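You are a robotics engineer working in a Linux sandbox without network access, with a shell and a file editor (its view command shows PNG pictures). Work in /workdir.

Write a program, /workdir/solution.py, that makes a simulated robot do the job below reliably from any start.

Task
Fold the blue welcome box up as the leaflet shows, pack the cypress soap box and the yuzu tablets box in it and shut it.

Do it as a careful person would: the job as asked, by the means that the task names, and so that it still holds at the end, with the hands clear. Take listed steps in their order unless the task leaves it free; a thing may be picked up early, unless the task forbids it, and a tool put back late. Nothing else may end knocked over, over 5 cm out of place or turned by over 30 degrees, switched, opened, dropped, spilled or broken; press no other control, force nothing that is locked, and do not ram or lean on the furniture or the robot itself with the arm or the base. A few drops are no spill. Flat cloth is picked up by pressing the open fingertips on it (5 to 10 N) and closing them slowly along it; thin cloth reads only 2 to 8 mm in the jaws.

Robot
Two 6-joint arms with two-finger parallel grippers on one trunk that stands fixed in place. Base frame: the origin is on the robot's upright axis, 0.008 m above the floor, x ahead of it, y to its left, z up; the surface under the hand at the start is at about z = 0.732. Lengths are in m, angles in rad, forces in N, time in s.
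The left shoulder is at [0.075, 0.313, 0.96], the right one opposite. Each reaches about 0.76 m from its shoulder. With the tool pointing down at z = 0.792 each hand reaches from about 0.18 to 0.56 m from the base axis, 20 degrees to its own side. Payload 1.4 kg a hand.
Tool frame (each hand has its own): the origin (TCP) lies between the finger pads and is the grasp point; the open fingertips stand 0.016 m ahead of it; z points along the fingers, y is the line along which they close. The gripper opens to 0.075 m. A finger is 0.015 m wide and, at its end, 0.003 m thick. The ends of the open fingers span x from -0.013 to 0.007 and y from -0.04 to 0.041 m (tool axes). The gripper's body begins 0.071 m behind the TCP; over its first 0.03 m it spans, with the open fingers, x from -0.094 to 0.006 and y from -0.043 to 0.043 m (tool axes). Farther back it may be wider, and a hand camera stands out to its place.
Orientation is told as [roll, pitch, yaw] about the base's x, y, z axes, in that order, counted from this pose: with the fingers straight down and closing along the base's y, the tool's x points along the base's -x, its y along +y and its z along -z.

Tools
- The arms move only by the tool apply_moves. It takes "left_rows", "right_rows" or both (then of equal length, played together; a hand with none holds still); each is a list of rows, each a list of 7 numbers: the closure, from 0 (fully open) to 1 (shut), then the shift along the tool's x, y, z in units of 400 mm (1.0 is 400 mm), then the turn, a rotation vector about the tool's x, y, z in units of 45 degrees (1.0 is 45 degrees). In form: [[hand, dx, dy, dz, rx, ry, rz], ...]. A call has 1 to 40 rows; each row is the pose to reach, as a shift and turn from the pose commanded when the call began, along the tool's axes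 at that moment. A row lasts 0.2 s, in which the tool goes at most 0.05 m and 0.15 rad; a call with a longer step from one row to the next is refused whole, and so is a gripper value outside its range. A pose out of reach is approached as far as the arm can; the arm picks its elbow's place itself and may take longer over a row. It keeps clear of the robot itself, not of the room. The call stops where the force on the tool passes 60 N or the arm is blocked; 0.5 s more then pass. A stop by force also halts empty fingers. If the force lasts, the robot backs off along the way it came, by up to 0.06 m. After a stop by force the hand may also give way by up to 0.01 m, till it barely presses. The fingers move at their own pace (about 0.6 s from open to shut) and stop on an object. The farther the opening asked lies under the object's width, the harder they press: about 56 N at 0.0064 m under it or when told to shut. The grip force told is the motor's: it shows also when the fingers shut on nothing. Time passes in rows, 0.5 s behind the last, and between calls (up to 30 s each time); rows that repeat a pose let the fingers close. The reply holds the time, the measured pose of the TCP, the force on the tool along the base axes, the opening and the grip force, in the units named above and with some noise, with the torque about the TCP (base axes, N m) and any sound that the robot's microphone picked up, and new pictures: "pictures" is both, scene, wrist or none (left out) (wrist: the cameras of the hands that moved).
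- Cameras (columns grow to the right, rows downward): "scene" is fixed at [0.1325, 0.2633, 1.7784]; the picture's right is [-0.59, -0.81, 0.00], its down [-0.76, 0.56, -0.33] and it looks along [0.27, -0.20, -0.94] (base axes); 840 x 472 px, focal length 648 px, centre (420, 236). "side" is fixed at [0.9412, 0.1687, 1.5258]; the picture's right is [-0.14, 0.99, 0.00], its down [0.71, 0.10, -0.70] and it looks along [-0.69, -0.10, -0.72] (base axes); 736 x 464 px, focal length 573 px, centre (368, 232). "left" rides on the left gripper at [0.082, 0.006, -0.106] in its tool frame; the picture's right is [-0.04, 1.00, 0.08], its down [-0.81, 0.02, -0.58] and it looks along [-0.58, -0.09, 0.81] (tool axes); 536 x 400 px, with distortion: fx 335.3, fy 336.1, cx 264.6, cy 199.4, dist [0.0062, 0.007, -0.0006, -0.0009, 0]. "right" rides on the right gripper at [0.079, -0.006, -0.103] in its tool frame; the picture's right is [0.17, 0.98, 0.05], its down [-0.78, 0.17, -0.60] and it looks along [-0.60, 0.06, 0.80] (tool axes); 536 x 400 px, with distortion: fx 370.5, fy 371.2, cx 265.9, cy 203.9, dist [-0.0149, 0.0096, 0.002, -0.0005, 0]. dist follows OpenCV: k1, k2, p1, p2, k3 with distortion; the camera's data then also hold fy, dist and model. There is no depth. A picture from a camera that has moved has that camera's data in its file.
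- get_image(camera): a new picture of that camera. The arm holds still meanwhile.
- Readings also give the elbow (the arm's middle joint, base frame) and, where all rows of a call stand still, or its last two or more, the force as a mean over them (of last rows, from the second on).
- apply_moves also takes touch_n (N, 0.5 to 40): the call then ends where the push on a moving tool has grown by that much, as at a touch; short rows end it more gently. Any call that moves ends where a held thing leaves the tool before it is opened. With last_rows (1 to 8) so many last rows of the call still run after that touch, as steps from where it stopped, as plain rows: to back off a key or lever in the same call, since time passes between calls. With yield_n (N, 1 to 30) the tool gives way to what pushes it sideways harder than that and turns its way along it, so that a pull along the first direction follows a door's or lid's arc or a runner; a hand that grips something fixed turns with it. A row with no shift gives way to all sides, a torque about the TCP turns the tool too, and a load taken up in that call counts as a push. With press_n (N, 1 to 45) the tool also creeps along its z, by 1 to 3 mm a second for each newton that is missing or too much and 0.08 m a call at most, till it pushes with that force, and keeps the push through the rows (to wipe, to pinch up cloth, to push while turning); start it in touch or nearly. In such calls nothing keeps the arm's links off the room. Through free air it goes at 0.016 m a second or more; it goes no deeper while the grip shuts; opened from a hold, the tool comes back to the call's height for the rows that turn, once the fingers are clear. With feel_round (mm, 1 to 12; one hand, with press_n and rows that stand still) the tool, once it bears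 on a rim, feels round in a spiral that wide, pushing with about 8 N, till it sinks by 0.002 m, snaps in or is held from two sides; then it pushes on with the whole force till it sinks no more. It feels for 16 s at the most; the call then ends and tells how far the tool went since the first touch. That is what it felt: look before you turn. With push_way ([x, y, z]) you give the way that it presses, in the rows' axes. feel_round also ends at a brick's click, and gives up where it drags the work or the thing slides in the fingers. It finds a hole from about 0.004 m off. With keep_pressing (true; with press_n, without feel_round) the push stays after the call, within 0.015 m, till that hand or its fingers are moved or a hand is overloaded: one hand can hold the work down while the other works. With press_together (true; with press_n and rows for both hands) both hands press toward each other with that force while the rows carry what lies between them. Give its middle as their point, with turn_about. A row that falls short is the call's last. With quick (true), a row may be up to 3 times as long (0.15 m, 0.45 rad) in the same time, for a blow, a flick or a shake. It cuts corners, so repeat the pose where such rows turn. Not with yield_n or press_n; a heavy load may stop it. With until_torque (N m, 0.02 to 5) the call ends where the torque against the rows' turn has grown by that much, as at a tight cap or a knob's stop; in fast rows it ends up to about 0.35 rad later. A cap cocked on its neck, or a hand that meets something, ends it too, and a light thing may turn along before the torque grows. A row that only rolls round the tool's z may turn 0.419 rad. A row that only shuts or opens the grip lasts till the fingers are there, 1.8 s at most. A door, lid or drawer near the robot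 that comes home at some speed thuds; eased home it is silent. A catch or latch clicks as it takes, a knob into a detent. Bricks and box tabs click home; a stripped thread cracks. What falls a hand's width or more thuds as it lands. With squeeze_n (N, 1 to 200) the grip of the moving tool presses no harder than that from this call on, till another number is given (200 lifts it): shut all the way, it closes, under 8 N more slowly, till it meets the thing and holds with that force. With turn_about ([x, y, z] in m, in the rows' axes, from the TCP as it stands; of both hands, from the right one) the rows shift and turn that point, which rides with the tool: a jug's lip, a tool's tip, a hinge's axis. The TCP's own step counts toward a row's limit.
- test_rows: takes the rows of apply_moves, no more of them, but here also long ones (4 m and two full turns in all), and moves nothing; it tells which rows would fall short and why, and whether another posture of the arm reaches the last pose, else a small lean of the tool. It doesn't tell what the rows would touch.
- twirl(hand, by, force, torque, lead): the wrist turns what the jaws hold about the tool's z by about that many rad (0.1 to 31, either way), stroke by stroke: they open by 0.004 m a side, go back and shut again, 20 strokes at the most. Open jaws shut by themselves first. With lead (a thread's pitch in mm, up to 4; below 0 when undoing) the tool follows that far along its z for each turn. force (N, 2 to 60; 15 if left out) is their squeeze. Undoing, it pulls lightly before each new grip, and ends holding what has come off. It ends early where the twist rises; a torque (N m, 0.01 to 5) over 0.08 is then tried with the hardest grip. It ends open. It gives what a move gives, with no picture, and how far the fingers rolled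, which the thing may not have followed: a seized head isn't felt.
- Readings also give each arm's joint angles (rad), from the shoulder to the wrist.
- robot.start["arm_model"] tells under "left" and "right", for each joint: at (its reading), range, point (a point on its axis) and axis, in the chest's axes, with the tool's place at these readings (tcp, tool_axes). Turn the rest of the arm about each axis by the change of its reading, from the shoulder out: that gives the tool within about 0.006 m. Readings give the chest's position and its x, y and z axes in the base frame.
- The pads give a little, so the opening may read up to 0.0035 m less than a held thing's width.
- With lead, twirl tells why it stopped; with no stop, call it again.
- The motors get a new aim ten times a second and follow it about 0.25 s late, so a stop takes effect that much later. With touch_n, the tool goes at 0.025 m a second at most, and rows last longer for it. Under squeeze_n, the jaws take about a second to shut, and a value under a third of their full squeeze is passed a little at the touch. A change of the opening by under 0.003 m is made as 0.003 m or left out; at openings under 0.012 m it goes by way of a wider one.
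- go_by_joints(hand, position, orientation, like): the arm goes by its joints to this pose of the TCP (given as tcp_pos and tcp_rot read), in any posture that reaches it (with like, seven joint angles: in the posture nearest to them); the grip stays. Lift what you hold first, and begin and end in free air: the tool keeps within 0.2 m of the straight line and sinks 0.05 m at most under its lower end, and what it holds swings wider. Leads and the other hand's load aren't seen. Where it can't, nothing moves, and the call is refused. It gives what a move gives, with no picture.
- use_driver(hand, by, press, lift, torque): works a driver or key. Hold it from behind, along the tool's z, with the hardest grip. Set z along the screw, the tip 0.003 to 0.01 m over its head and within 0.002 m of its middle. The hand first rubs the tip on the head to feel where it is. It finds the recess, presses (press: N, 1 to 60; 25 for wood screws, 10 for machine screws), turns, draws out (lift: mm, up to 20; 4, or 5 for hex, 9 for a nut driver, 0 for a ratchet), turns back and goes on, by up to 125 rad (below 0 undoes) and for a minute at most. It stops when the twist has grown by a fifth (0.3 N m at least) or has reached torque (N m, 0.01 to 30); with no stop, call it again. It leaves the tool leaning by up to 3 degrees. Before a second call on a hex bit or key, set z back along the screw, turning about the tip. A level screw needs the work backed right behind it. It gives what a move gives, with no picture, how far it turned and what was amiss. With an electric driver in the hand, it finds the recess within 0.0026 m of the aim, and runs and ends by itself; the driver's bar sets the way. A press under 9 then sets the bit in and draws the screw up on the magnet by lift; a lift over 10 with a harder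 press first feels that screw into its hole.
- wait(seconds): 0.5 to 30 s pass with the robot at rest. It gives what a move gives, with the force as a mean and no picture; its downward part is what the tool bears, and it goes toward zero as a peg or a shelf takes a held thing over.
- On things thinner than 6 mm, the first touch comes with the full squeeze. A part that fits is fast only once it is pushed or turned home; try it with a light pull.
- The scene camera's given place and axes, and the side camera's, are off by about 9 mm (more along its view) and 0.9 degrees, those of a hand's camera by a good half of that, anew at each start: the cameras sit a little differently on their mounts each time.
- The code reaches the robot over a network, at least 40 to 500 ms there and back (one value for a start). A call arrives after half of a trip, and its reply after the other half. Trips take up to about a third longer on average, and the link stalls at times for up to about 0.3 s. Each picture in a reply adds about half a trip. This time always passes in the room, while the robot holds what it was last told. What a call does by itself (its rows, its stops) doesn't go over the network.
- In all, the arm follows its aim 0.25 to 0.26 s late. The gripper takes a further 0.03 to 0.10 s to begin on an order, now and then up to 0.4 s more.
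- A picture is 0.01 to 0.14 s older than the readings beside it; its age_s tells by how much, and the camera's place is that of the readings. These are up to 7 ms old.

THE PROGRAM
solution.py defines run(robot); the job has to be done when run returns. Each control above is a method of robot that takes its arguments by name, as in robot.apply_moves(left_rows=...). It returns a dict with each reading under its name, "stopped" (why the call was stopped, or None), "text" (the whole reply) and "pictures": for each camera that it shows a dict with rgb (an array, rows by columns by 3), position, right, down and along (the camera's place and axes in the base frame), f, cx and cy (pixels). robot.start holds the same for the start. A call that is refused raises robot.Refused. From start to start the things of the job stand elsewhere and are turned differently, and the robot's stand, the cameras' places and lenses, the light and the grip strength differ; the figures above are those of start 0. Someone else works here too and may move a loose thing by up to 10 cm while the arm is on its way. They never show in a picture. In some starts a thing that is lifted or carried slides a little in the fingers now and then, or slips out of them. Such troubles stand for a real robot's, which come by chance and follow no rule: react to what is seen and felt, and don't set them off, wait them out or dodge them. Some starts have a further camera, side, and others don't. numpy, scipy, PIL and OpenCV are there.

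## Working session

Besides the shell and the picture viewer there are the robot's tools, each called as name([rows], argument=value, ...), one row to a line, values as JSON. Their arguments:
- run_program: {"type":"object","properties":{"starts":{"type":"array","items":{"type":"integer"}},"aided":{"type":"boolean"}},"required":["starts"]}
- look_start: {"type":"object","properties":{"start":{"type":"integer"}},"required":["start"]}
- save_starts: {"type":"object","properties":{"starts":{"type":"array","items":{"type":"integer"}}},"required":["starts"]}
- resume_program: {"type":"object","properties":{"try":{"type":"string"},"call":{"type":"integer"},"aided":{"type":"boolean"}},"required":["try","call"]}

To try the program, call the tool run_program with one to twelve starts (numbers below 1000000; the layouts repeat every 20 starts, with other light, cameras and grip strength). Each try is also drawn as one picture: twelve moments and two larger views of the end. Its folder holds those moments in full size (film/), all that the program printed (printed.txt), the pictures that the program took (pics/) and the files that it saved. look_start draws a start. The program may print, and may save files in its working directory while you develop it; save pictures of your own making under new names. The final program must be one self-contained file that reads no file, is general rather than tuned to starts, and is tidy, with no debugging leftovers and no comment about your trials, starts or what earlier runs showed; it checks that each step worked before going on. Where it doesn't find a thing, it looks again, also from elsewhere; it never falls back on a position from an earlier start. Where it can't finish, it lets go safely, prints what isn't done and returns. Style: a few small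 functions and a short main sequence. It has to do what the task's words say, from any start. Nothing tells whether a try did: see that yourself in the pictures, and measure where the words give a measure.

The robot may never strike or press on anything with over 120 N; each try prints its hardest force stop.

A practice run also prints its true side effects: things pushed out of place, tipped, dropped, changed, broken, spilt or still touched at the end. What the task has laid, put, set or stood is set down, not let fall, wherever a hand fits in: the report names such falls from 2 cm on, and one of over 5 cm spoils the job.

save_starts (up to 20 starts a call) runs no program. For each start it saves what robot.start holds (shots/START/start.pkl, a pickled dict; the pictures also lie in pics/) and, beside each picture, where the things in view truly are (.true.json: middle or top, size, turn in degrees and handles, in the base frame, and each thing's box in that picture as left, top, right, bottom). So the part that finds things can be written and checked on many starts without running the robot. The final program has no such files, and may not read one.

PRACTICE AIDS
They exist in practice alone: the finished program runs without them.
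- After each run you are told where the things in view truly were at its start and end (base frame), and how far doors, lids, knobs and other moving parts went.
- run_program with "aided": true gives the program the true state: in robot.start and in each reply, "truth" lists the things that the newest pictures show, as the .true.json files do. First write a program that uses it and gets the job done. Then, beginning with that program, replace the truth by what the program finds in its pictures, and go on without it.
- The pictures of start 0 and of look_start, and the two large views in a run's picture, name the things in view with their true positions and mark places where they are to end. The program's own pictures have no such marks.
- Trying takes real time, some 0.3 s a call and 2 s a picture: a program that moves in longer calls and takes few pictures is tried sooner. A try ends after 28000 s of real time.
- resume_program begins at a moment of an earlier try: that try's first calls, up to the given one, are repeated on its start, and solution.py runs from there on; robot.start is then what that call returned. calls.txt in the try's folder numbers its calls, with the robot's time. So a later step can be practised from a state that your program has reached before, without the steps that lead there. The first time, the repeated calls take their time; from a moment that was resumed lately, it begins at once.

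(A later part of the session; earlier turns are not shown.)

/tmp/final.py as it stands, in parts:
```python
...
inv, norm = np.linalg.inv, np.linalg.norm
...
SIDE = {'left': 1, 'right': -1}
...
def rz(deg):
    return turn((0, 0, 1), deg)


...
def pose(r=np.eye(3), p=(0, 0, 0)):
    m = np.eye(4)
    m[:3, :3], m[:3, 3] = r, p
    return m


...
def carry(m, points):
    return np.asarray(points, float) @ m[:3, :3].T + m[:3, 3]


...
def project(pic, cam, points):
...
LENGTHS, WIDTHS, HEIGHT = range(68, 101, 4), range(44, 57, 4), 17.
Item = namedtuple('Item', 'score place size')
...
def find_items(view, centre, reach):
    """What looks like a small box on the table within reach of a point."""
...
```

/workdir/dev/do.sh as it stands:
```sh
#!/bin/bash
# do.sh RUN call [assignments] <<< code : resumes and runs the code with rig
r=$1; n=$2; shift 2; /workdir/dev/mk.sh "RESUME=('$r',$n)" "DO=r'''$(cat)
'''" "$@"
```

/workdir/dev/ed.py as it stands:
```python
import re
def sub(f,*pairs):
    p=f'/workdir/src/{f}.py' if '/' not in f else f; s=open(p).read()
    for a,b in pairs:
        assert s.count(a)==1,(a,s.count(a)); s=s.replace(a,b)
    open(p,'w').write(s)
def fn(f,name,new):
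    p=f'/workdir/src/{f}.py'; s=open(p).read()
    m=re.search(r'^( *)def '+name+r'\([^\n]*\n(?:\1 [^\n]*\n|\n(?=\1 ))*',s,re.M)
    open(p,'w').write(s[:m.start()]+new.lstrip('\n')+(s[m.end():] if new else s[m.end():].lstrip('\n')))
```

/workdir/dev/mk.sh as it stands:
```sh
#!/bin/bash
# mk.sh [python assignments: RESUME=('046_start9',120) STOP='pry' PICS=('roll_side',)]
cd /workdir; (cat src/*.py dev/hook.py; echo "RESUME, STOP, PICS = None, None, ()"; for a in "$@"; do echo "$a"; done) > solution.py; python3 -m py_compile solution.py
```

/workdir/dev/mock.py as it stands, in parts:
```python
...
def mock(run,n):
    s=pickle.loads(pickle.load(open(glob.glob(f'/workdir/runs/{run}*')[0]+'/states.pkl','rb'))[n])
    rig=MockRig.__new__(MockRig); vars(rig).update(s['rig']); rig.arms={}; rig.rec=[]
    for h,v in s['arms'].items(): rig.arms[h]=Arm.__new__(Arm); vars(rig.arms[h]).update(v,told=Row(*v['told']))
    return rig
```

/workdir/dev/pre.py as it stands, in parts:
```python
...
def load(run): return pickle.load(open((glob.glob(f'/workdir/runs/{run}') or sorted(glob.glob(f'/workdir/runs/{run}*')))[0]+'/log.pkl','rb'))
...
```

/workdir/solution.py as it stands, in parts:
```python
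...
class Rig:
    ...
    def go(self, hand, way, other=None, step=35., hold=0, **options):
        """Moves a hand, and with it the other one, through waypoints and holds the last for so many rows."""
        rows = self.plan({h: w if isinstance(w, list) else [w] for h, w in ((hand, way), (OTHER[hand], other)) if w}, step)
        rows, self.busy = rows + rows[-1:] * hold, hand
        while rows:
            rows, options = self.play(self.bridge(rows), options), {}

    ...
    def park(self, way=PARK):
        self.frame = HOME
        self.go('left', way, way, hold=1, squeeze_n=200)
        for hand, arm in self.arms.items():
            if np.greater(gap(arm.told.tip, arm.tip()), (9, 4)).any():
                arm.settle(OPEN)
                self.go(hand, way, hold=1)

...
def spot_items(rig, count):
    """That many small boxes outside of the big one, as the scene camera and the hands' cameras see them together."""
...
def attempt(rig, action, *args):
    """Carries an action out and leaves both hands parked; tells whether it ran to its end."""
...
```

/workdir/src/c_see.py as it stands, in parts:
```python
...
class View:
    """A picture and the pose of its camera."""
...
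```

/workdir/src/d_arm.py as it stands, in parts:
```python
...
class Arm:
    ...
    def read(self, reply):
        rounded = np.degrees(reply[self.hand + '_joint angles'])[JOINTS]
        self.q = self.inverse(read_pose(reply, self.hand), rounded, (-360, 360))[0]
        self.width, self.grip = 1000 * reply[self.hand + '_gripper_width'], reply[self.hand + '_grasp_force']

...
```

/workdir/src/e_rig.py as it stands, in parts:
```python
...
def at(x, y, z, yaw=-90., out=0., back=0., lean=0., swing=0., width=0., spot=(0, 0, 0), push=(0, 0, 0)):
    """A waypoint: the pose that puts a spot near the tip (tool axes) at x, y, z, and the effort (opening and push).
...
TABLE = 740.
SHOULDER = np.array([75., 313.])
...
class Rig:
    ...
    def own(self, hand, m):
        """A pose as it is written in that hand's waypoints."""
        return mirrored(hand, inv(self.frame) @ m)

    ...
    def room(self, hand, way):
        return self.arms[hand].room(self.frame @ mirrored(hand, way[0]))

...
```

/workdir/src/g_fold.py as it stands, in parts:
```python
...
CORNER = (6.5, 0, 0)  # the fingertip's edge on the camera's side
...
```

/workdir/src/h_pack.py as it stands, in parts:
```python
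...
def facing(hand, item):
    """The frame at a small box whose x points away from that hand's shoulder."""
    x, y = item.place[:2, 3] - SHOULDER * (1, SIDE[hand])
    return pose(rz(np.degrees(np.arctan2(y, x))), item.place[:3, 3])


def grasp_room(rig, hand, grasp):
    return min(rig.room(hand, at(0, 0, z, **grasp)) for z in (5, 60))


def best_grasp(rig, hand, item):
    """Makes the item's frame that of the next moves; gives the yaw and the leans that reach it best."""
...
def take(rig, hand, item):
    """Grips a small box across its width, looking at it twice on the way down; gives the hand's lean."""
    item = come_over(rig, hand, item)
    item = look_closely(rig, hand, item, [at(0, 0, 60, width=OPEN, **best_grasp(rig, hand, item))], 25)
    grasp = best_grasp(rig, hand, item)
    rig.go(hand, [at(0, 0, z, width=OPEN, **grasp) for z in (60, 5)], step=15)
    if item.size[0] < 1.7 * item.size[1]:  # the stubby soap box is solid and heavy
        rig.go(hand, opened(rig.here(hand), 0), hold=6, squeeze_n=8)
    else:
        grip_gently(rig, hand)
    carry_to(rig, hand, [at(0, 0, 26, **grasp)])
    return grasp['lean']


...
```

```bash
cd /workdir && cat dev/mock.py; python3 - <<'E'
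exec(open('/workdir/dev/mock.py').read())
rig=mock('120_start410',407)
for yaw in (0,30,60,80,90,102,130):
  o=[]
  for x in range(540,760,20):
    it=Item(1,pose(rz(yaw),(x,356,TABLE)),np.array([92,48]))
    g=best_grasp(rig,'left',it); r=grasp_room(rig,'left',g)
    rig.frame=facing('left',it)
    behind = np.abs(rig.own('left', it.place)[0, :2]) @ it.size / 2 + 20
    rr=min(rig.room('left',at(behind,0,z,yaw=0,lean=38,width=30,spot=CORNER)) for z in (30,-2))
    o.append(f"{x}:{r:.0f}/{rr:.0f}")
  print(yaw,' '.join(o))
E
```

```text
# exec: mock(run, n) gives an offline rig from a saved state
import glob, pickle, sys
exec(''.join(open(f).read() for f in sorted(glob.glob('/workdir/src/*.py'))))
np.set_printoptions(precision=1, suppress=True, linewidth=200)
class MockRig(Rig):
    def play(s,rows,options):
        f=sys._getframe(2)
        for row in rows:
            for h,r in row.items():
                a=s.arms[h]; a.told=r; a.q=a.command(r.tip,np.zeros(3),r.q)[0]; a.width=max(9,r.effort[0]); s.rec.append((f'{f.f_code.co_name}+{f.f_lineno-f.f_code.co_firstlineno}',h,r))
        return []
    def look(s,*a,**k): s.frame=s.place
def mock(run,n):
    s=pickle.loads(pickle.load(open(glob.glob(f'/workdir/runs/{run}*')[0]+'/states.pkl','rb'))[n])
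    rig=MockRig.__new__(MockRig); vars(rig).update(s['rig']); rig.arms={}; rig.rec=[]
    for h,v in s['arms'].items(): rig.arms[h]=Arm.__new__(Arm); vars(rig.arms[h]).update(v,told=Row(*v['told']))
    return rig
0 540:45/65 560:36/58 580:24/50 600:39/41 620:28/30 640:12/15 660:32/-6 680:18/-19 700:-4/-31 720:-16/-44 740:-28/-58
30 540:44/64 560:36/57 580:24/48 600:37/39 620:26/27 640:8/10 660:27/-9 680:10/-21 700:2/-34 720:-12/-47 740:-24/-61
60 540:40/66 560:34/59 580:21/51 600:27/42 620:10/31 640:16/17 660:24/-5 680:3/-17 700:-11/-30 720:-23/-43 740:-35/-56
80 540:36/69 560:31/63 580:19/55 600:12/47 620:14/37 640:17/25 660:-5/7 680:-16/-10 700:-27/-23 720:-38/-35 740:-50/-48
90 540:33/70 560:28/65 580:17/58 600:29/50 620:14/41 640:-4/30 660:-15/15 680:-26/-6 700:-37/-18 720:-48/-31 740:-59/-44
102 540:32/70 560:27/65 580:16/58 600:29/49 620:14/40 640:-5/29 660:-16/12 680:-27/-8 700:-38/-20 720:-49/-33 740:-60/-46
130 540:38/66 560:33/59 580:20/51 600:23/42 620:25/31 640:8/16 660:20/-6 680:-3/-18 700:-14/-30 720:-25/-43 740:-36/-57
```

```bash
cd /workdir && cat dev/pv.py; grep -n "^. 4[01][0-9] " runs/120_start410/trace.txt | head -20; python3 - <<'E'
exec(open('/workdir/dev/mock.py').read())
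L=pickle.load(open('/workdir/runs/120_start410/log.pkl','rb'))['log']
ims=[]
for e in L:
    if e['kind']=='pic' and 407<=e['n']<=413:
        v=View(e['pic'],e['camera']); t=[m for n,(m,_) in e['items'].items() if 'tab' in n][0]
        f=find_items(v,t[:3,3],30)
        print(e['n'],e['cam'],e['tag'],[(round(i.score,2),i.place[:2,3],i.size) for i in f],t[:2,3],[d['size'] for n,(m,d) in e['items'].items() if 'tab' in n])
        im=e['pic']['rgb'].copy()
        im=cv2.resize(im,None,fx=1.5,fy=1.5)
        for i in f[:1]:
            c=carry(i.place,[(a*i.size[0]/2,b*i.size[1]/2,HEIGHT) for a,b in ((1,1),(1,-1),(-1,-1),(-1,1))])
            cv2.polylines(im,[np.int32(1.5*project(e['pic'],e['camera'],c))],True,(255,0,0),1)
        ims.append(im)
cv2.imwrite('/workdir/v/m.png',np.hstack(ims)[...,::-1])
E
```

```text
# pv.py RUN n,n,.. cam x0,y0,x1,y1 scale cols
exec(open('/workdir/dev/pre.py').read())
L=load(sys.argv[1])['log']; ns=eval(sys.argv[2]+','); x0,y0,x1,y1=eval(sys.argv[4]); s=float(sys.argv[5]); O=[]
for e in L:
    if e['kind']=='pic' and e['n'] in ns and e['cam'] in sys.argv[3]:
        o=np.zeros((y1-y0,x1-x0,3),np.uint8); a=e['pic']['rgb'][y0:y1,x0:x1,::-1]; o[:a.shape[0],:a.shape[1]]=255*(a/255.)**.65
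        o=cv2.resize(o,None,fx=s,fy=s,interpolation=cv2.INTER_CUBIC); cv2.putText(o,f"{e['n']} {e['tag']}",(3,14),0,.5,(0,0,255),1); O.append(o)
grid(O,int(sys.argv[6]))
335:0 401   look 374,14,-2 e1,-1,0 
336:0 402   near c10,5,-15
337:1 403 park+2 || l -179,530,207 e1,0,-3 r -182,530,211 e-2,0,1
338:0 406   spot 0.91@546,356 e0,3,0
339:0 407   near c10,5,-16
340:0 407 put_in 1
341:1 408 look_closely+4 || l -44,0,132 e1,0,2
342:0 409   near 0.55@557,362 e4,-9,0 | 0.18@491,382
343:1 410 look_closely+4 || l 28,0,62 e-2,0,2
344:0 411   near 0.40@561,361 e3,-12,0
345:1 412 take+8 || l 1,-2,9 e1,-2,4
346:1 413 grip_gently+3 || l 0,-2,9 e0,-2,4
347:1 414 grip_gently+4 || l -1,0,6 e-1,0,1
348:1 415 grip_gently+3 || l -1,-1,6 e-1,-1,1
349:1 416 grip_gently+4 || l -1,0,6 e-1,0,1
350:1 417 grip_gently+3 || l -1,0,6 e-1,0,1
351:1 418 grip_gently+4 || l -1,0,6 e-1,0,1
352:1 419 grip_gently+3 || l -1,0,6 e-1,0,1
407 scene contents contents [(np.float32(0.44), array([545.6, 355.6]), array([88, 44]))] [549.5 356.3] [[0.091, 0.045, 0.015]]
409 left look_closely take [(np.float32(0.56), array([558.7, 362. ]), array([92, 44]))] [549.5 356.3] [[0.091, 0.045, 0.015]]
411 left look_closely take [(np.float32(0.41), array([560.7, 362.3]), array([92, 44]))] [549.5 356.3] [[0.091, 0.045, 0.015]]Traceback (most recent call last):
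  File "<stdin>", line 15, in <module>
    return _nx.concatenate(arrs, 1, dtype=dtype, casting=casting)
           ~~~~~~~~~~~~~~~^^^^^^^^^^^^^^^^^^^^^^^^^^^^^^^^^^^^^^^
ValueError: all the input array dimensions except for the concatenation axis must match exactly, but along dimension 0, the array at index 0 has size 708 and the array at index 1 has size 600
```

View /workdir/v/m.png

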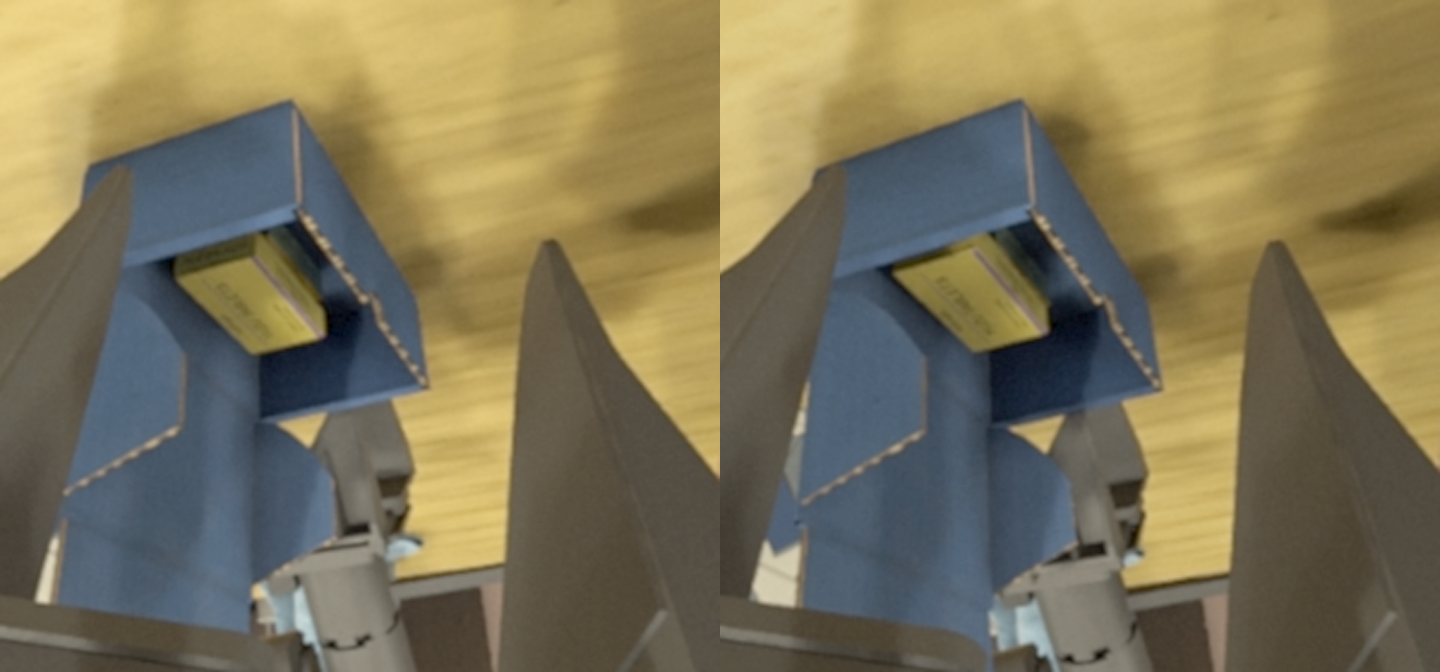

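```bash
cd /workdir && python3 - <<'E'
exec(open('/workdir/dev/mock.py').read())
L=pickle.load(open('/workdir/runs/120_start410/log.pkl','rb'))['log']
ims=[]
for e in L:
    if e['kind']=='pic' and 408<=e['n']<=413:
        v=View(e['pic'],e['camera']); t=[m for n,(m,_) in e['items'].items() if 'tab' in n][0]
        f=find_items(v,t[:3,3],30)
        im=e['pic']['rgb'].copy()
        im=cv2.resize(im,None,fx=1.5,fy=1.5)
        for pl,col in ((f[0].place,(255,0,0)),(t,(0,0,255))):
            c=carry(pl,[(a*92/2,b*44/2,HEIGHT) for a,b in ((1,1),(1,-1),(-1,-1),(-1,1))])
            cv2.polylines(im,[np.int32(1.5*project(e['pic'],e['camera'],c))],True,col,1)
        ims.append(im)
cv2.imwrite('/workdir/v/m.png',np.hstack(ims)[...,::-1])
E
```

```text
(no output)
```

View /workdir/v/m.png

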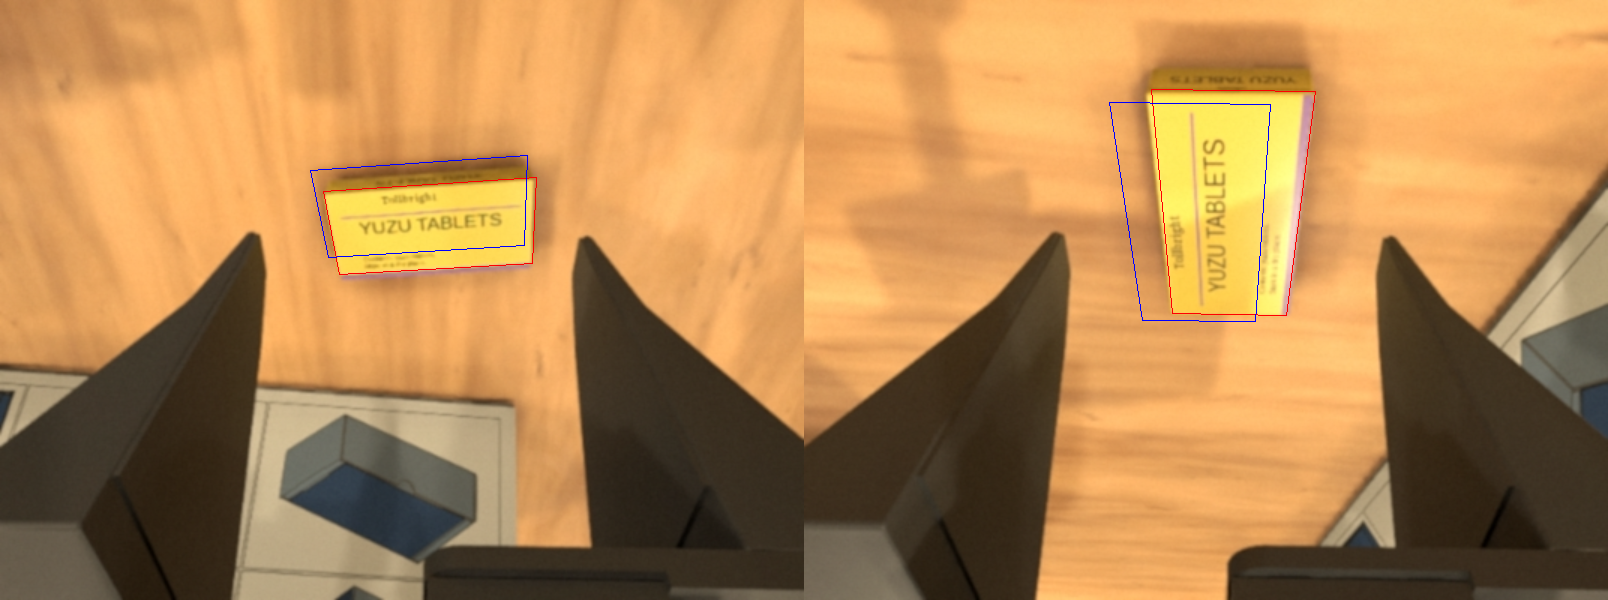

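```bash
cd /workdir && dev/do.sh 120_start410 407 "PICS=('draw_near',)" <<'E'
item = spot_items(rig,1)[0]
hand='left'
rig.frame = facing(hand,item)
path = (-80,80),(-55,30),(-55,0),(80,0),(65,15),(30,80)
rig.go(hand,[at(x,0,z,yaw=0,lean=38,width=30,spot=CORNER) for x,z in path],step=10)
rig.park()
item = spot_items(rig,1)[0]
attempt(rig, put_in, item, 1)
E
```

```text
(no output)
```

resume_program(try="120_start410", call=407, aided=true)

```text
start 410: the program ran to its end; ended at 1186 s after 116 calls; force stops 0; side effects: none; picture: runs/124_start410/film.png
truly, at the start (base frame, m): blue welcome box middle [0.394, 0.13, 0.739], turned -95.0 degrees; cypress soap box middle [0.581, -0.092, 0.746], turned 88.0 degrees; blue welcome box inside top [0.398, 0.13, 0.74], turned -95.0 degrees; yuzu tablets box middle [0.56, 0.368, 0.745], turned 99.0 degrees; blue welcome box left inner wall middle [0.411, 0.316, 0.739], turned to -0.0 degrees (shut 90.0, open 0.0); blue welcome box left wall top middle [0.408, 0.284, 0.739], turned to -0.0 degrees (shut 90.0, open 0.0); blue welcome box left front ear middle [0.326, 0.249, 0.739], turned to -0.0 degrees (shut 90.0, open 0.0); blue welcome box left outer wall middle [0.405, 0.252, 0.739], turned to -0.0 degrees (shut 90.0, open 0.0); blue pyjama top middle [0.609, 0.72, 0.771], its own corners (two of the hem, then the upper outer ends) [[0.647, 0.626, 0.741], [0.645, 0.718, 0.739], [0.676, 0.793, 0.741], [0.516, 0.679, 0.738]], the middle of its top edge [0.563, 0.812, 0.748], 23% lying open; blue welcome box right inner wall middle [0.377, -0.055, 0.739], turned to -0.0 degrees (shut 90.0, open 0.0)
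truly, at the end (base frame, m): blue welcome box middle [0.377, 0.03, 0.739], turned -93.0 degrees; cypress soap box middle [0.389, 0.03, 0.749], turned 87.0 degrees; blue welcome box inside top [0.381, 0.029, 0.74], turned -93.0 degrees; yuzu tablets box middle [0.388, 0.029, 0.765], turned 86.0 degrees; blue welcome box left wall top middle [0.382, 0.12, 0.797], turned to 94.8 degrees (shut 90.0, open 0.0); blue welcome box left lid wing middle [0.436, 0.129, 0.847], turned to 1.3 degrees (shut 90.0, open 0.0); blue welcome box left front ear middle [0.353, 0.121, 0.767], turned to 89.4 degrees (shut 90.0, open 0.0); blue welcome box left outer wall middle [0.382, 0.123, 0.768], turned to 89.5 degrees (shut 90.0, open 0.0); blue welcome box right lid wing middle [0.425, -0.076, 0.847], turned to 1.4 degrees (shut 90.0, open 0.0); blue welcome box left inner wall middle [0.382, 0.116, 0.768], turned to 84.5 degrees (shut 90.0, open 0.0); blue welcome box right wall top middle [0.372, -0.061, 0.797], turned to 92.9 degrees (shut 90.0, open 0.0); blue welcome box right front ear middle [0.343, -0.059, 0.767], turned to 89.4 degrees (shut 90.0, open 0.0); blue welcome box left back ear middle [0.411, 0.118, 0.767], turned to 89.4 degrees (shut 90.0, open 0.0); blue welcome box right outer wall middle [0.372, -0.064, 0.768], turned to 89.5 degrees (shut 90.0, open 0.0); blue welcome box right inner wall middle [0.372, -0.057, 0.768], turned to 86.4 degrees (shut 90.0, open 0.0); blue welcome box right back ear middle [0.401, -0.062, 0.767], turned to 89.4 degrees (shut 90.0, open 0.0)
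truly, parts that move: blue welcome box left inner wall turns from 90 (shut) to 0 (open) degrees: -0 at the start, -0 to 109.5 on the way, 84.5 at the end; blue welcome box left wall top turns from 90 (shut) to 0 (open) degrees: -0 at the start, -0 to 99.6 on the way, 94.8 at the end; blue welcome box left front ear turns from 90 (shut) to 0 (open) degrees: -0 at the start, -27.8 to 147.8 on the way, 89.4 at the end; blue welcome box left outer wall turns from 90 (shut) to 0 (open) degrees: -0 at the start, -0 to 90.4 on the way, 89.5 at the end; blue welcome box right inner wall turns from 90 (shut) to 0 (open) degrees: -0 at the start, -0 to 109.9 on the way, 86.4 at the end; blue welcome box front wall turns from 90 (shut) to 0 (open) degrees: 0 at the start, 0 to 148.5 on the way, 89 at the end; blue welcome box left back ear turns from 90 (shut) to 0 (open) degrees: 0 at the start, -24.6 to 148.5 on the way, 89.4 at the end; blue welcome box back wall turns from 90 (shut) to 0 (open) degrees: -0 at the start, -0 to 146.9 on the way, 89 at the end
STOP 1413 s
```

```bash
cd /workdir; grep -v grip_gently runs/124_start410/trace.txt | cut -c1-170; python3 dev/pv.py 124_start410 "*range(415,430)" left 0,0,536,400 0.7 4
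```

```text
1 408 park+2 || l -179,529,207 e1,-1,-3 r -182,529,211 e-2,-1,1
0 411   spot 0.98@546,356 e0,3,0
1 412 <module>+4 || l -55,-2,44 e-1,-2,1
1 413 <module>+4 || l 37,-1,84 e1,-1,0
1 414 park+2 || l -103,224,176 e2,-1,1 r -108,226,175 e-3,1,0
1 415 park+2 || l -180,529,210 e0,-1,0 r -182,529,210 e-2,-1,0
0 418   spot 0.44@647,371 e1,5,3
0 418 put_in 1
1 419 look_closely+4 || l -74,0,132 e1,0,2
0 420   near 0.57@657,375 e5,-5,-1 | 0.16@626,301
1 421 draw_near+5 || l -44,-3,63 e1,-3,-2
1 422 draw_near+5 || l -47,-2,73 e0,-2,-1
1 423 look_closely+4 || l -59,-1,132 e1,-1,2
0 424   near 0.58@584,365 e4,-2,1 | 0.19@651,339
1 425 look_closely+4 || l 26,0,60 e-3,0,0
0 426   near 0.46@602,368 e5,-21,1
1 427 take+5 || l 0,-2,12 e0,-2,7
1 516 take+10 || l -2,4,19 e-2,4,-7
1 517 put_in+5 || l -26,235,28 e-1,0,-2
0 518   look 374,14,-2 e1,-1,0 front89+1 back89+1 lfe89+0 lbe89+0 lo90+0 lt95-5 li84+5 rfe89+0 rbe89+0 ro90+0 rt93-3 ri86+3
1 519 put_in+7 || l 2,-1,92 e2,-1,0
1 520 set_down+2 || l 12,0,30 e0,0,-1
1 521 set_down+4 || l 13,0,119 e1,0,-2
1 522 put_in+9 || l 0,147,141 e3,-3,0
1 523 park+2 || l -103,224,174 e2,-1,-1 w72 r -106,227,176 e-1,2,1
0 523   c 12,1,90 z3 t0 y 11,0,89 z20 t0
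0 523 STOPTraceback (most recent call last):
  File "/workdir/dev/pv.py", line 3, in <module>
    L=load(sys.argv[1])['log']; ns=eval(sys.argv[2]+','); x0,y0,x1,y1=eval(sys.argv[4]); s=float(sys.argv[5]); O=[]
                                   ~~~~^^^^^^^^^^^^^^^^^
  File "<string>", line 1
    *range(415,430),
    ^
SyntaxError: invalid syntax
```

View /workdir/v/m.png

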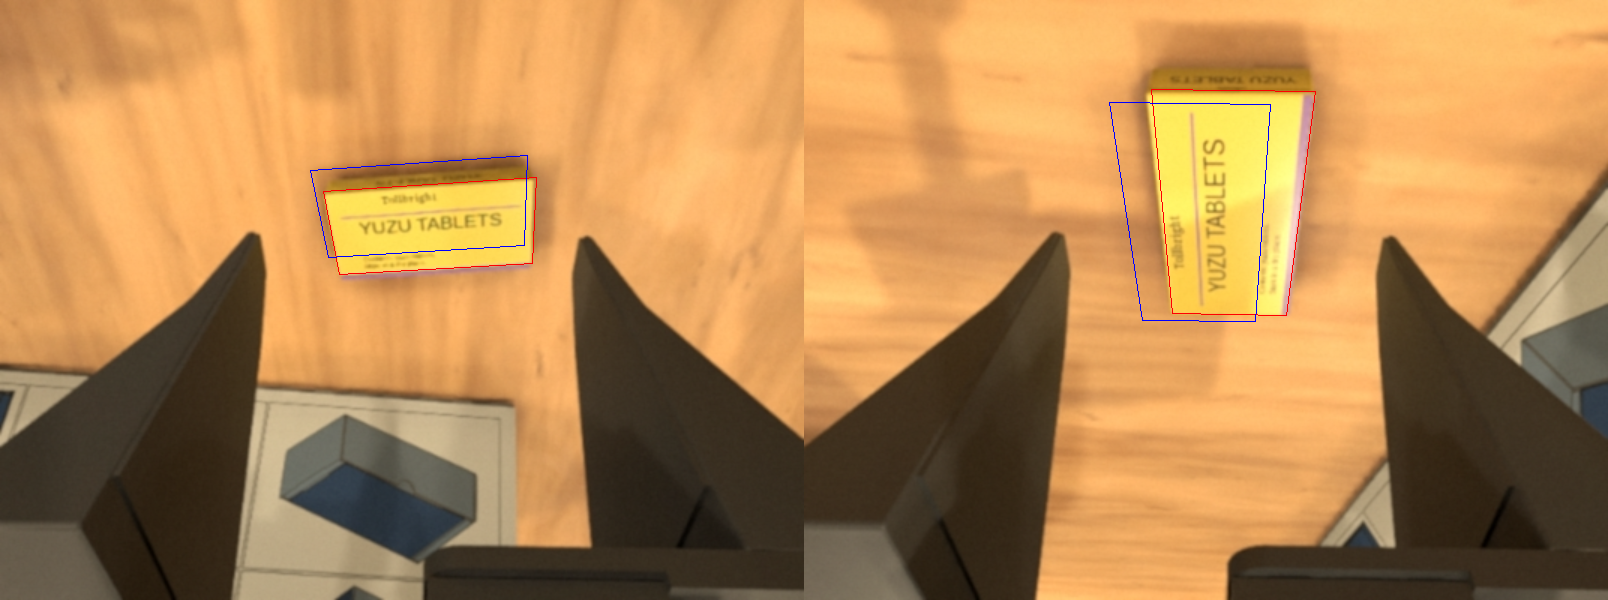

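```bash
cd /workdir && python3 - <<'E'
exec(open('/workdir/dev/mock.py').read())
L=pickle.load(open('/workdir/runs/124_start410/log.pkl','rb'))['log']
ims=[]
for e in L:
    if e['kind']=='pic' and e['n'] in (420,424,426) and e['cam']=='left':
        v=View(e['pic'],e['camera']); t=[m for n,(m,_) in e['items'].items() if 'tab' in n][0]
        f=find_items(v,t[:3,3],40)
        print(e['n'],e['qs']['left'],f[0].place[:2,3],f[0].size,t[:2,3],e['camera'][:3,3])
        im=e['pic']['rgb'].copy()
        for pl,col in ((f[0].place,(255,0,0)),(t,(0,0,255))):
            c=carry(pl,[(a*92/2,b*44/2,HEIGHT) for a,b in ((1,1),(1,-1),(-1,-1),(-1,1))])
            cv2.polylines(im,[np.int32(project(e['pic'],e['camera'],c))],True,col,1)
        ims.append(im)
cv2.imwrite('/workdir/v/m.png',np.hstack(ims)[...,::-1])
E
grep grip_gently runs/124_start410/trace.txt | sed -n '1,6p;84,90p'
```

```text
420 [-8.2 45.3 62.5 46.1 89.2 -3.1] [656.4 374. ] [88 44] [652.3 370.1] [461.2 354.8 958.4]
424 [-8.5 43.  65.5 55.6 89.9 -3. ] [583.6 369. ] [100  44] [582.5 360.9] [424.6 350.6 976.9]
426 [-10.3  70.5  30.1  75.   78.9 -95.2] [601.9 366.9] [92 44] [582.5 360.9] [573.1 490.4 904. ]
1 428 grip_gently+3 || l 0,0,10 e0,0,5
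1 429 grip_gently+4 || l 0,1,10 e0,1,5
1 430 grip_gently+3 || l 0,-3,10 e0,-3,5
1 431 grip_gently+4 || l 0,-1,10 e0,-1,5
1 432 grip_gently+3 || l 0,-5,11 e0,-5,6
1 433 grip_gently+4 || l 0,-3,10 e0,-3,5
1 511 grip_gently+4 || l -1,-3,10 e-1,-3,5
1 512 grip_gently+3 || l -1,-5,11 e-1,-5,6
1 513 grip_gently+4 || l -1,-3,10 e-1,-3,5
1 514 grip_gently+3 || l -2,-5,10 e-2,-5,5
1 515 grip_gently+4 || l -2,-3,10 e-2,-3,5
```

View /workdir/v/m.png

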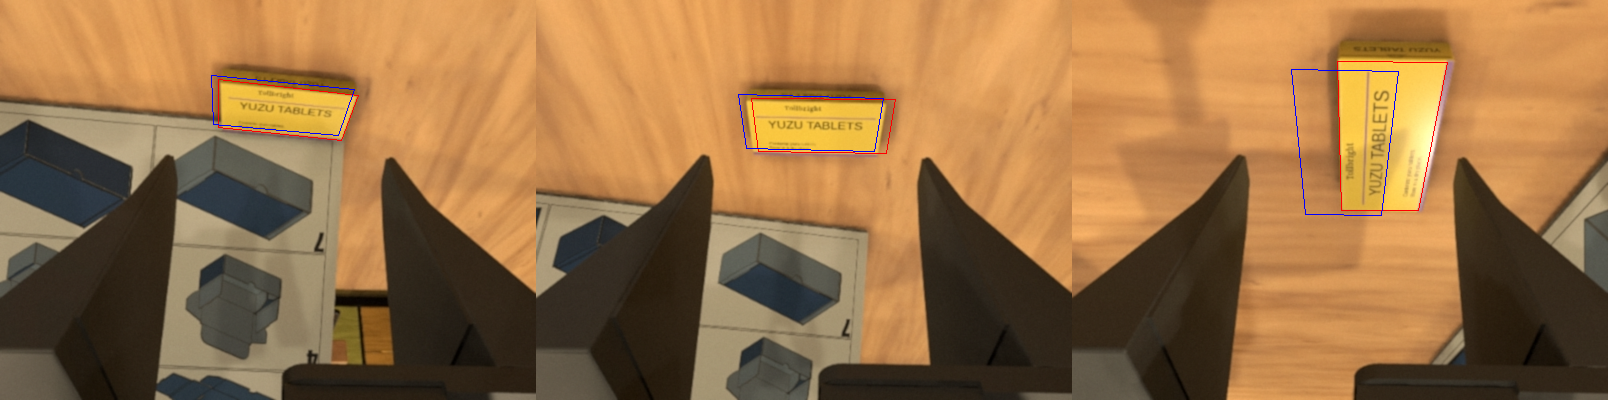

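```bash
cd /workdir && cat > dev/near.py <<'E'
exec(open('/workdir/dev/mock.py').read())
import re,os
from multiprocessing import Pool
def one(d):
    out=[]
    try: L=pickle.load(open(d+'/log.pkl','rb'))['log']
    except Exception as e: return out
    T={int(l.split()[1]):l for l in open(d+'/trace.txt') if ' near 0' in l or ' near 1' in l}
    for e in L:
        if e['kind']=='pic' and e['tag'].startswith('look_closely') and e['n'] in T:
            m=re.search(r'@(-?\d+),(-?\d+)',T[e['n']]); p=np.array(m.groups(),float)
            ts=[m_[:2,3] for m_,_ in e['items'].values()]
            if not ts: continue
            t=min(ts,key=lambda t:norm(t-p)); h=e['cam']; sh=SHOULDER*(1,SIDE[h]); u=(t-sh)/norm(t-sh)
            out.append((os.path.basename(d),e['n'],h,e['qs'][h],norm(t-sh),(p-t)@u,(p-t)@(-u[1],u[0])))
    return out
with Pool(6) as P: R=sum(P.map(one,sorted(sum((glob.glob(f'/workdir/runs/{r}_*') for r in sys.argv[1:]),[]))),[])
R.sort(key=lambda r:r[3][2])
for r in R[:22]: print(r[0],r[1],r[2][0],r[3].round(),'reach %.0f radial %.0f side %.0f'%r[4:])
a=np.array([r[5:] for r in R]); print(len(R),np.percentile(np.abs(a),[50,90,99,100],axis=0))
for r in R[22:]:
    if max(map(abs,r[5:]))>7: print(r[0],r[1],r[2][0],r[3].round(),'reach %.0f radial %.0f side %.0f'%r[4:])
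E
python3 dev/near.py 111 114 118 120 124
```

```text
124_start410 426 l [-10.  70.  30.  75.  79. -95.] reach 510 radial 20 side 5
114_start309 343 l [-5. 60. 33. 83. 89. -1.] reach 499 radial 8 side 5
120_start410 61 r [21. 60. 34. 77. 90. -0.] reach 545 radial 2 side 1
111_start224 362 l [ 2. 59. 35. 84. 90.  6.] reach 485 radial 1 side -2
114_start314 381 l [-19.  69.  36.  69.  58. -77.] reach 541 radial -2 side 5
114_start308 426 l [-7. 60. 37. 84. 89. -2.] reach 477 radial -1 side 0
114_start316 350 r [ 4. 59. 38. 85. 88. -1.] reach 477 radial -1 side 1
118_start308 409 l [-7. 59. 38. 84. 89. -2.] reach 477 radial -1 side 0
118_start310 424 r [11. 59. 38. 85. 90. -1.] reach 483 radial 2 side 0
118_start313 542 l [ 8. 58. 38. 83. 89. -0.] reach 477 radial 2 side -1
111_start231 353 r [10. 59. 39. 84. 89. -3.] reach 475 radial 4 side 0
114_start326 363 r [12. 58. 39. 84. 91. -1.] reach 478 radial 2 side 1
118_start302 63 r [ 7. 67. 40. 64. 95. 25.] reach 511 radial 3 side 1
114_start362 342 r [ 4. 59. 40. 83. 91. -2.] reach 475 radial 2 side 2
118_start311 363 r [11. 58. 41. 83. 89. -4.] reach 475 radial 4 side 2
111_start218 327 r [ 16.  66.  42.  67. 121.  73.] reach 524 radial -0 side -6
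118_start318 348 r [ 17.  65.  42.  68. 121.  74.] reach 526 radial 0 side -5
120_start410 370 r [11. 57. 43. 83. 90.  0.] reach 480 radial 3 side 0
118_start310 61 r [21. 55. 45. 72. 90. -2.] reach 539 radial 3 side 1
114_start310 61 r [21. 55. 45. 72. 90. -2.] reach 540 radial 3 side 1
118_start318 346 r [ 8. 54. 45. 73. 90. -2.] reach 526 radial -1 side 0
114_start362 63 r [ 8. 64. 45. 61. 95. 22.] reach 502 radial 3 side 3
202 [[ 1.9  0.9]
 [ 4.3  3.4]
 [11.   5.3]
 [20.1  7.7]]
118_start330 419 l [-8. 52. 50. 72. 91. -2.] reach 490 radial 10 side 4
118_start310 447 l [-8. 51. 51. 72. 90. -2.] reach 489 radial 8 side 3
120_start410 409 l [-8. 51. 52. 71. 91. -3.] reach 477 radial 8 side 5
118_start330 421 l [-13.  59.  52.  64.  79. -91.] reach 490 radial 11 side 5
120_start410 411 l [-11.  58.  54.  63.  79. -91.] reach 477 radial 12 side 4
118_start310 449 l [ -9.  57.  56.  61.  79. -87.] reach 489 radial 10 side 4
114_start315 383 l [-16.  46.  64.  73.  92.   1.] reach 439 radial 1 side 8
```

```bash
cd /workdir && python3 - <<'E'
exec(open('dev/ed.py').read())
sub('h_pack',("**best_grasp(rig, hand, item))], 25)","**best_grasp(rig, hand, item))], 35)"))
E
grep -n "item))\], 35" src/h_pack.py; dev/mk.sh
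```

```text
66:    item = look_closely(rig, hand, item, [at(0, 0, 60, width=OPEN, **best_grasp(rig, hand, item))], 35)
```

run_program(starts=[37,49,59,104,303,308,301,362,400,410,4,218], aided=true)

```text
start 37: the program ran to its end; ended at 1247 s after 587 calls; force stops 0; side effects: none; picture: runs/125_start37/film.png
truly, at the start (base frame, m): blue welcome box middle [0.319, -0.067, 0.743], turned -101.0 degrees; cypress soap box middle [0.576, -0.334, 0.75], turned 0.0 degrees; blue welcome box inside top [0.323, -0.068, 0.744], turned -101.0 degrees; yuzu tablets box middle [0.492, 0.277, 0.75], turned 167.0 degrees; blue welcome box left wall top middle [0.347, 0.085, 0.743], turned to -0.0 degrees (shut 90.0, open 0.0); blue welcome box left outer wall middle [0.341, 0.054, 0.743], turned to -0.0 degrees (shut 90.0, open 0.0); blue welcome box left inner wall middle [0.353, 0.116, 0.743], turned to -0.0 degrees (shut 90.0, open 0.0); blue welcome box left front ear middle [0.262, 0.058, 0.743], turned to -0.0 degrees (shut 90.0, open 0.0); blue welcome box left back ear middle [0.417, 0.029, 0.743], turned to 0.0 degrees (shut 90.0, open 0.0); blue welcome box front wall middle [0.24, -0.052, 0.743], turned to 0.0 degrees (shut 90.0, open 0.0); blue welcome box back wall middle [0.398, -0.081, 0.743], turned to -0.0 degrees (shut 90.0, open 0.0); blue welcome box left lid wing middle [0.495, 0.005, 0.743], turned to 0.0 degrees (shut 90.0, open 0.0); blue welcome box lid middle [0.476, -0.096, 0.743], turned to -0.0 degrees (shut 90.0, open 0.0); blue welcome box right front ear middle [0.221, -0.163, 0.743], turned to -0.0 degrees (shut 90.0, open 0.0); blue welcome box right outer wall middle [0.297, -0.187, 0.743], turned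 to -0.0 degrees (shut 90.0, open 0.0); blue welcome box right back ear middle [0.376, -0.192, 0.743], turned to 0.0 degrees (shut 90.0, open 0.0)
truly, at the end (base frame, m): blue welcome box middle [0.384, -0.002, 0.743], turned -91.0 degrees; cypress soap box middle [0.397, -0.001, 0.753], turned 90.0 degrees; blue welcome box inside top [0.388, -0.002, 0.744], turned -91.0 degrees; yuzu tablets box middle [0.395, -0.002, 0.771], turned 89.0 degrees; blue welcome box right wall top middle [0.383, -0.093, 0.8], turned to 93.1 degrees (shut 90.0, open 0.0); blue welcome box left wall top middle [0.385, 0.088, 0.8], turned to 94.1 degrees (shut 90.0, open 0.0); blue welcome box left front ear middle [0.356, 0.088, 0.77], turned to 89.4 degrees (shut 90.0, open 0.0); blue welcome box right lid wing middle [0.382, -0.084, 0.783], turned to 89.6 degrees (shut 90.0, open 0.0); blue welcome box right outer wall middle [0.382, -0.096, 0.772], turned to 89.5 degrees (shut 90.0, open 0.0); blue welcome box right inner wall middle [0.383, -0.089, 0.772], turned to 86.2 degrees (shut 90.0, open 0.0); blue welcome box left outer wall middle [0.385, 0.091, 0.772], turned to 89.5 degrees (shut 90.0, open 0.0); blue welcome box left lid wing middle [0.384, 0.079, 0.783], turned to 91.8 degrees (shut 90.0, open 0.0); blue welcome box left inner wall middle [0.385, 0.084, 0.772], turned to 85.2 degrees (shut 90.0, open 0.0); blue welcome box right back ear middle [0.411, -0.093, 0.77], turned to 89.5 degrees (shut 90.0, open 0.0); blue welcome box left back ear middle [0.414, 0.087, 0.77], turned to 89.5 degrees (shut 90.0, open 0.0); blue welcome box tuck flap middle [0.335, -0.002, 0.781], turned to 93.8 degrees (shut 90.0, open 0.0)
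truly, parts that move: blue welcome box left wall top turns from 90 (shut) to 0 (open) degrees: -0 at the start, -0 to 99.7 on the way, 94.1 at the end; blue welcome box left outer wall turns from 90 (shut) to 0 (open) degrees: -0 at the start, -0 to 90.5 on the way, 89.5 at the end; blue welcome box left inner wall turns from 90 (shut) to 0 (open) degrees: -0 at the start, -0 to 111.5 on the way, 85.2 at the end; blue welcome box left front ear turns from 90 (shut) to 0 (open) degrees: -0 at the start, -11.1 to 152.5 on the way, 89.4 at the end; blue welcome box left back ear turns from 90 (shut) to 0 (open) degrees: 0 at the start, -7.5 to 147.2 on the way, 89.5 at the end; blue welcome box front wall turns from 90 (shut) to 0 (open) degrees: 0 at the start, 0 to 143.7 on the way, 89.3 at the end; blue welcome box back wall turns from 90 (shut) to 0 (open) degrees: -0 at the start, -0 to 141 on the way, 90.9 at the end; blue welcome box left lid wing turns from 90 (shut) to 0 (open) degrees: 0 at the start, 0 to 159.6 on the way, 91.8 at the end
DONE 2213 s

start 49: the program ran to its end; ended at 1083 s after 552 calls; force stops 0; side effects: none; picture: runs/125_start49/film.png
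truly, at the start (base frame, m): blue welcome box middle [0.345, 0.054, 0.749], turned -93.0 degrees; cypress soap box middle [0.515, -0.247, 0.757], turned 140.0 degrees; blue welcome box inside top [0.349, 0.054, 0.751], turned -93.0 degrees; yuzu tablets box middle [0.573, 0.34, 0.756], turned 129.0 degrees; blue welcome box right front ear middle [0.26, -0.054, 0.749], turned to -0.0 degrees (shut 90.0, open 0.0); blue welcome box right outer wall middle [0.338, -0.068, 0.749], turned to -0.0 degrees (shut 90.0, open 0.0); blue welcome box right wall top middle [0.336, -0.101, 0.749], turned to -0.0 degrees (shut 90.0, open 0.0); blue welcome box right inner wall middle [0.334, -0.132, 0.749], turned to -0.0 degrees (shut 90.0, open 0.0); blue welcome box front wall middle [0.265, 0.059, 0.749], turned to 0.0 degrees (shut 90.0, open 0.0); blue welcome box right back ear middle [0.418, -0.063, 0.749], turned to 0.0 degrees (shut 90.0, open 0.0); blue welcome box back wall middle [0.426, 0.049, 0.749], turned to -0.0 degrees (shut 90.0, open 0.0); blue welcome box left inner wall middle [0.356, 0.24, 0.749], turned to -0.0 degrees (shut 90.0, open 0.0); blue welcome box right lid wing middle [0.499, -0.058, 0.749], turned to 0.0 degrees (shut 90.0, open 0.0); blue welcome box left front ear middle [0.273, 0.171, 0.749], turned to -0.0 degrees (shut 90.0, open 0.0); blue welcome box left wall top middle [0.354, 0.208, 0.749], turned to -0.0 degrees (shut 90.0, open 0.0); blue welcome box left outer wall middle [0.352, 0.176, 0.749], turned to -0.0 degrees (shut 90.0, open 0.0)
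truly, at the end (base frame, m): blue welcome box middle [0.392, 0.004, 0.749], turned -92.0 degrees; cypress soap box middle [0.404, 0.006, 0.76], turned -90.0 degrees; blue welcome box inside top [0.396, 0.004, 0.751], turned -92.0 degrees; yuzu tablets box middle [0.407, -0.001, 0.778], turned 89.0 degrees; blue welcome box left wall top middle [0.395, 0.094, 0.807], turned to 94.0 degrees (shut 90.0, open 0.0); blue welcome box right wall top middle [0.39, -0.086, 0.807], turned to 92.8 degrees (shut 90.0, open 0.0); blue welcome box left front ear middle [0.365, 0.095, 0.777], turned to 89.4 degrees (shut 90.0, open 0.0); blue welcome box right front ear middle [0.36, -0.085, 0.777], turned to 89.4 degrees (shut 90.0, open 0.0); blue welcome box left outer wall middle [0.395, 0.097, 0.778], turned to 89.5 degrees (shut 90.0, open 0.0); blue welcome box left lid wing middle [0.395, 0.085, 0.786], turned to 92.8 degrees (shut 90.0, open 0.0); blue welcome box right outer wall middle [0.39, -0.09, 0.778], turned to 89.5 degrees (shut 90.0, open 0.0); blue welcome box left inner wall middle [0.395, 0.09, 0.778], turned to 85.3 degrees (shut 90.0, open 0.0); blue welcome box right lid wing middle [0.39, -0.077, 0.786], turned to 92.0 degrees (shut 90.0, open 0.0); blue welcome box right inner wall middle [0.39, -0.082, 0.779], turned to 86.5 degrees (shut 90.0, open 0.0); blue welcome box left back ear middle [0.423, 0.093, 0.776], turned to 89.5 degrees (shut 90.0, open 0.0); blue welcome box right back ear middle [0.418, -0.087, 0.776], turned to 89.5 degrees (shut 90.0, open 0.0)
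truly, parts that move: blue welcome box right front ear turns from 90 (shut) to 0 (open) degrees: -0 at the start, -9.8 to 152.8 on the way, 89.4 at the end; blue welcome box right outer wall turns from 90 (shut) to 0 (open) degrees: -0 at the start, -0 to 90.4 on the way, 89.5 at the end; blue welcome box right wall top turns from 90 (shut) to 0 (open) degrees: -0 at the start, -0.5 to 98.8 on the way, 92.8 at the end; blue welcome box right inner wall turns from 90 (shut) to 0 (open) degrees: -0 at the start, -0 to 110.9 on the way, 86.5 at the end; blue welcome box front wall turns from 90 (shut) to 0 (open) degrees: 0 at the start, 0 to 142.1 on the way, 89.3 at the end; blue welcome box right back ear turns from 90 (shut) to 0 (open) degrees: 0 at the start, -7.9 to 149.4 on the way, 89.5 at the end; blue welcome box back wall turns from 90 (shut) to 0 (open) degrees: -0 at the start, -0 to 140.8 on the way, 91 at the end; blue welcome box left inner wall turns from 90 (shut) to 0 (open) degrees: -0 at the start, -0 to 110.9 on the way, 85.3 at the end
DONE 1964 s

start 59: the program ran to its end; ended at 1489 s after 646 calls; force stops 0; side effects: none; picture: runs/125_start59/film.png
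truly, at the start (base frame, m): blue welcome box middle [0.393, -0.129, 0.746], turned -89.0 degrees; cypress soap box middle [0.512, -0.379, 0.754], turned 177.0 degrees; blue welcome box inside top [0.397, -0.129, 0.747], turned -89.0 degrees; yuzu tablets box middle [0.454, 0.212, 0.752], turned 118.0 degrees; blue welcome box left front ear middle [0.312, -0.018, 0.746], turned to -0.0 degrees (shut 90.0, open 0.0); blue welcome box left wall top middle [0.39, 0.026, 0.746], turned to -0.0 degrees (shut 90.0, open 0.0); blue welcome box left inner wall middle [0.39, 0.057, 0.746], turned to -0.0 degrees (shut 90.0, open 0.0); blue welcome box left outer wall middle [0.391, -0.007, 0.746], turned to -0.0 degrees (shut 90.0, open 0.0); blue welcome box front wall middle [0.313, -0.131, 0.746], turned to 0.0 degrees (shut 90.0, open 0.0); blue welcome box left back ear middle [0.47, -0.015, 0.746], turned to 0.0 degrees (shut 90.0, open 0.0); blue welcome box back wall middle [0.474, -0.128, 0.746], turned to -0.0 degrees (shut 90.0, open 0.0); blue welcome box right front ear middle [0.316, -0.243, 0.746], turned to -0.0 degrees (shut 90.0, open 0.0); blue welcome box left lid wing middle [0.551, -0.023, 0.746], turned to 0.0 degrees (shut 90.0, open 0.0); blue welcome box right inner wall middle [0.397, -0.315, 0.746], turned to -0.0 degrees (shut 90.0, open 0.0); blue welcome box right outer wall middle [0.396, -0.252, 0.746], turned to -0.0 degrees (shut 90.0, open 0.0); blue welcome box right wall top middle [0.396, -0.284, 0.746], turned to -0.0 degrees (shut 90.0, open 0.0)
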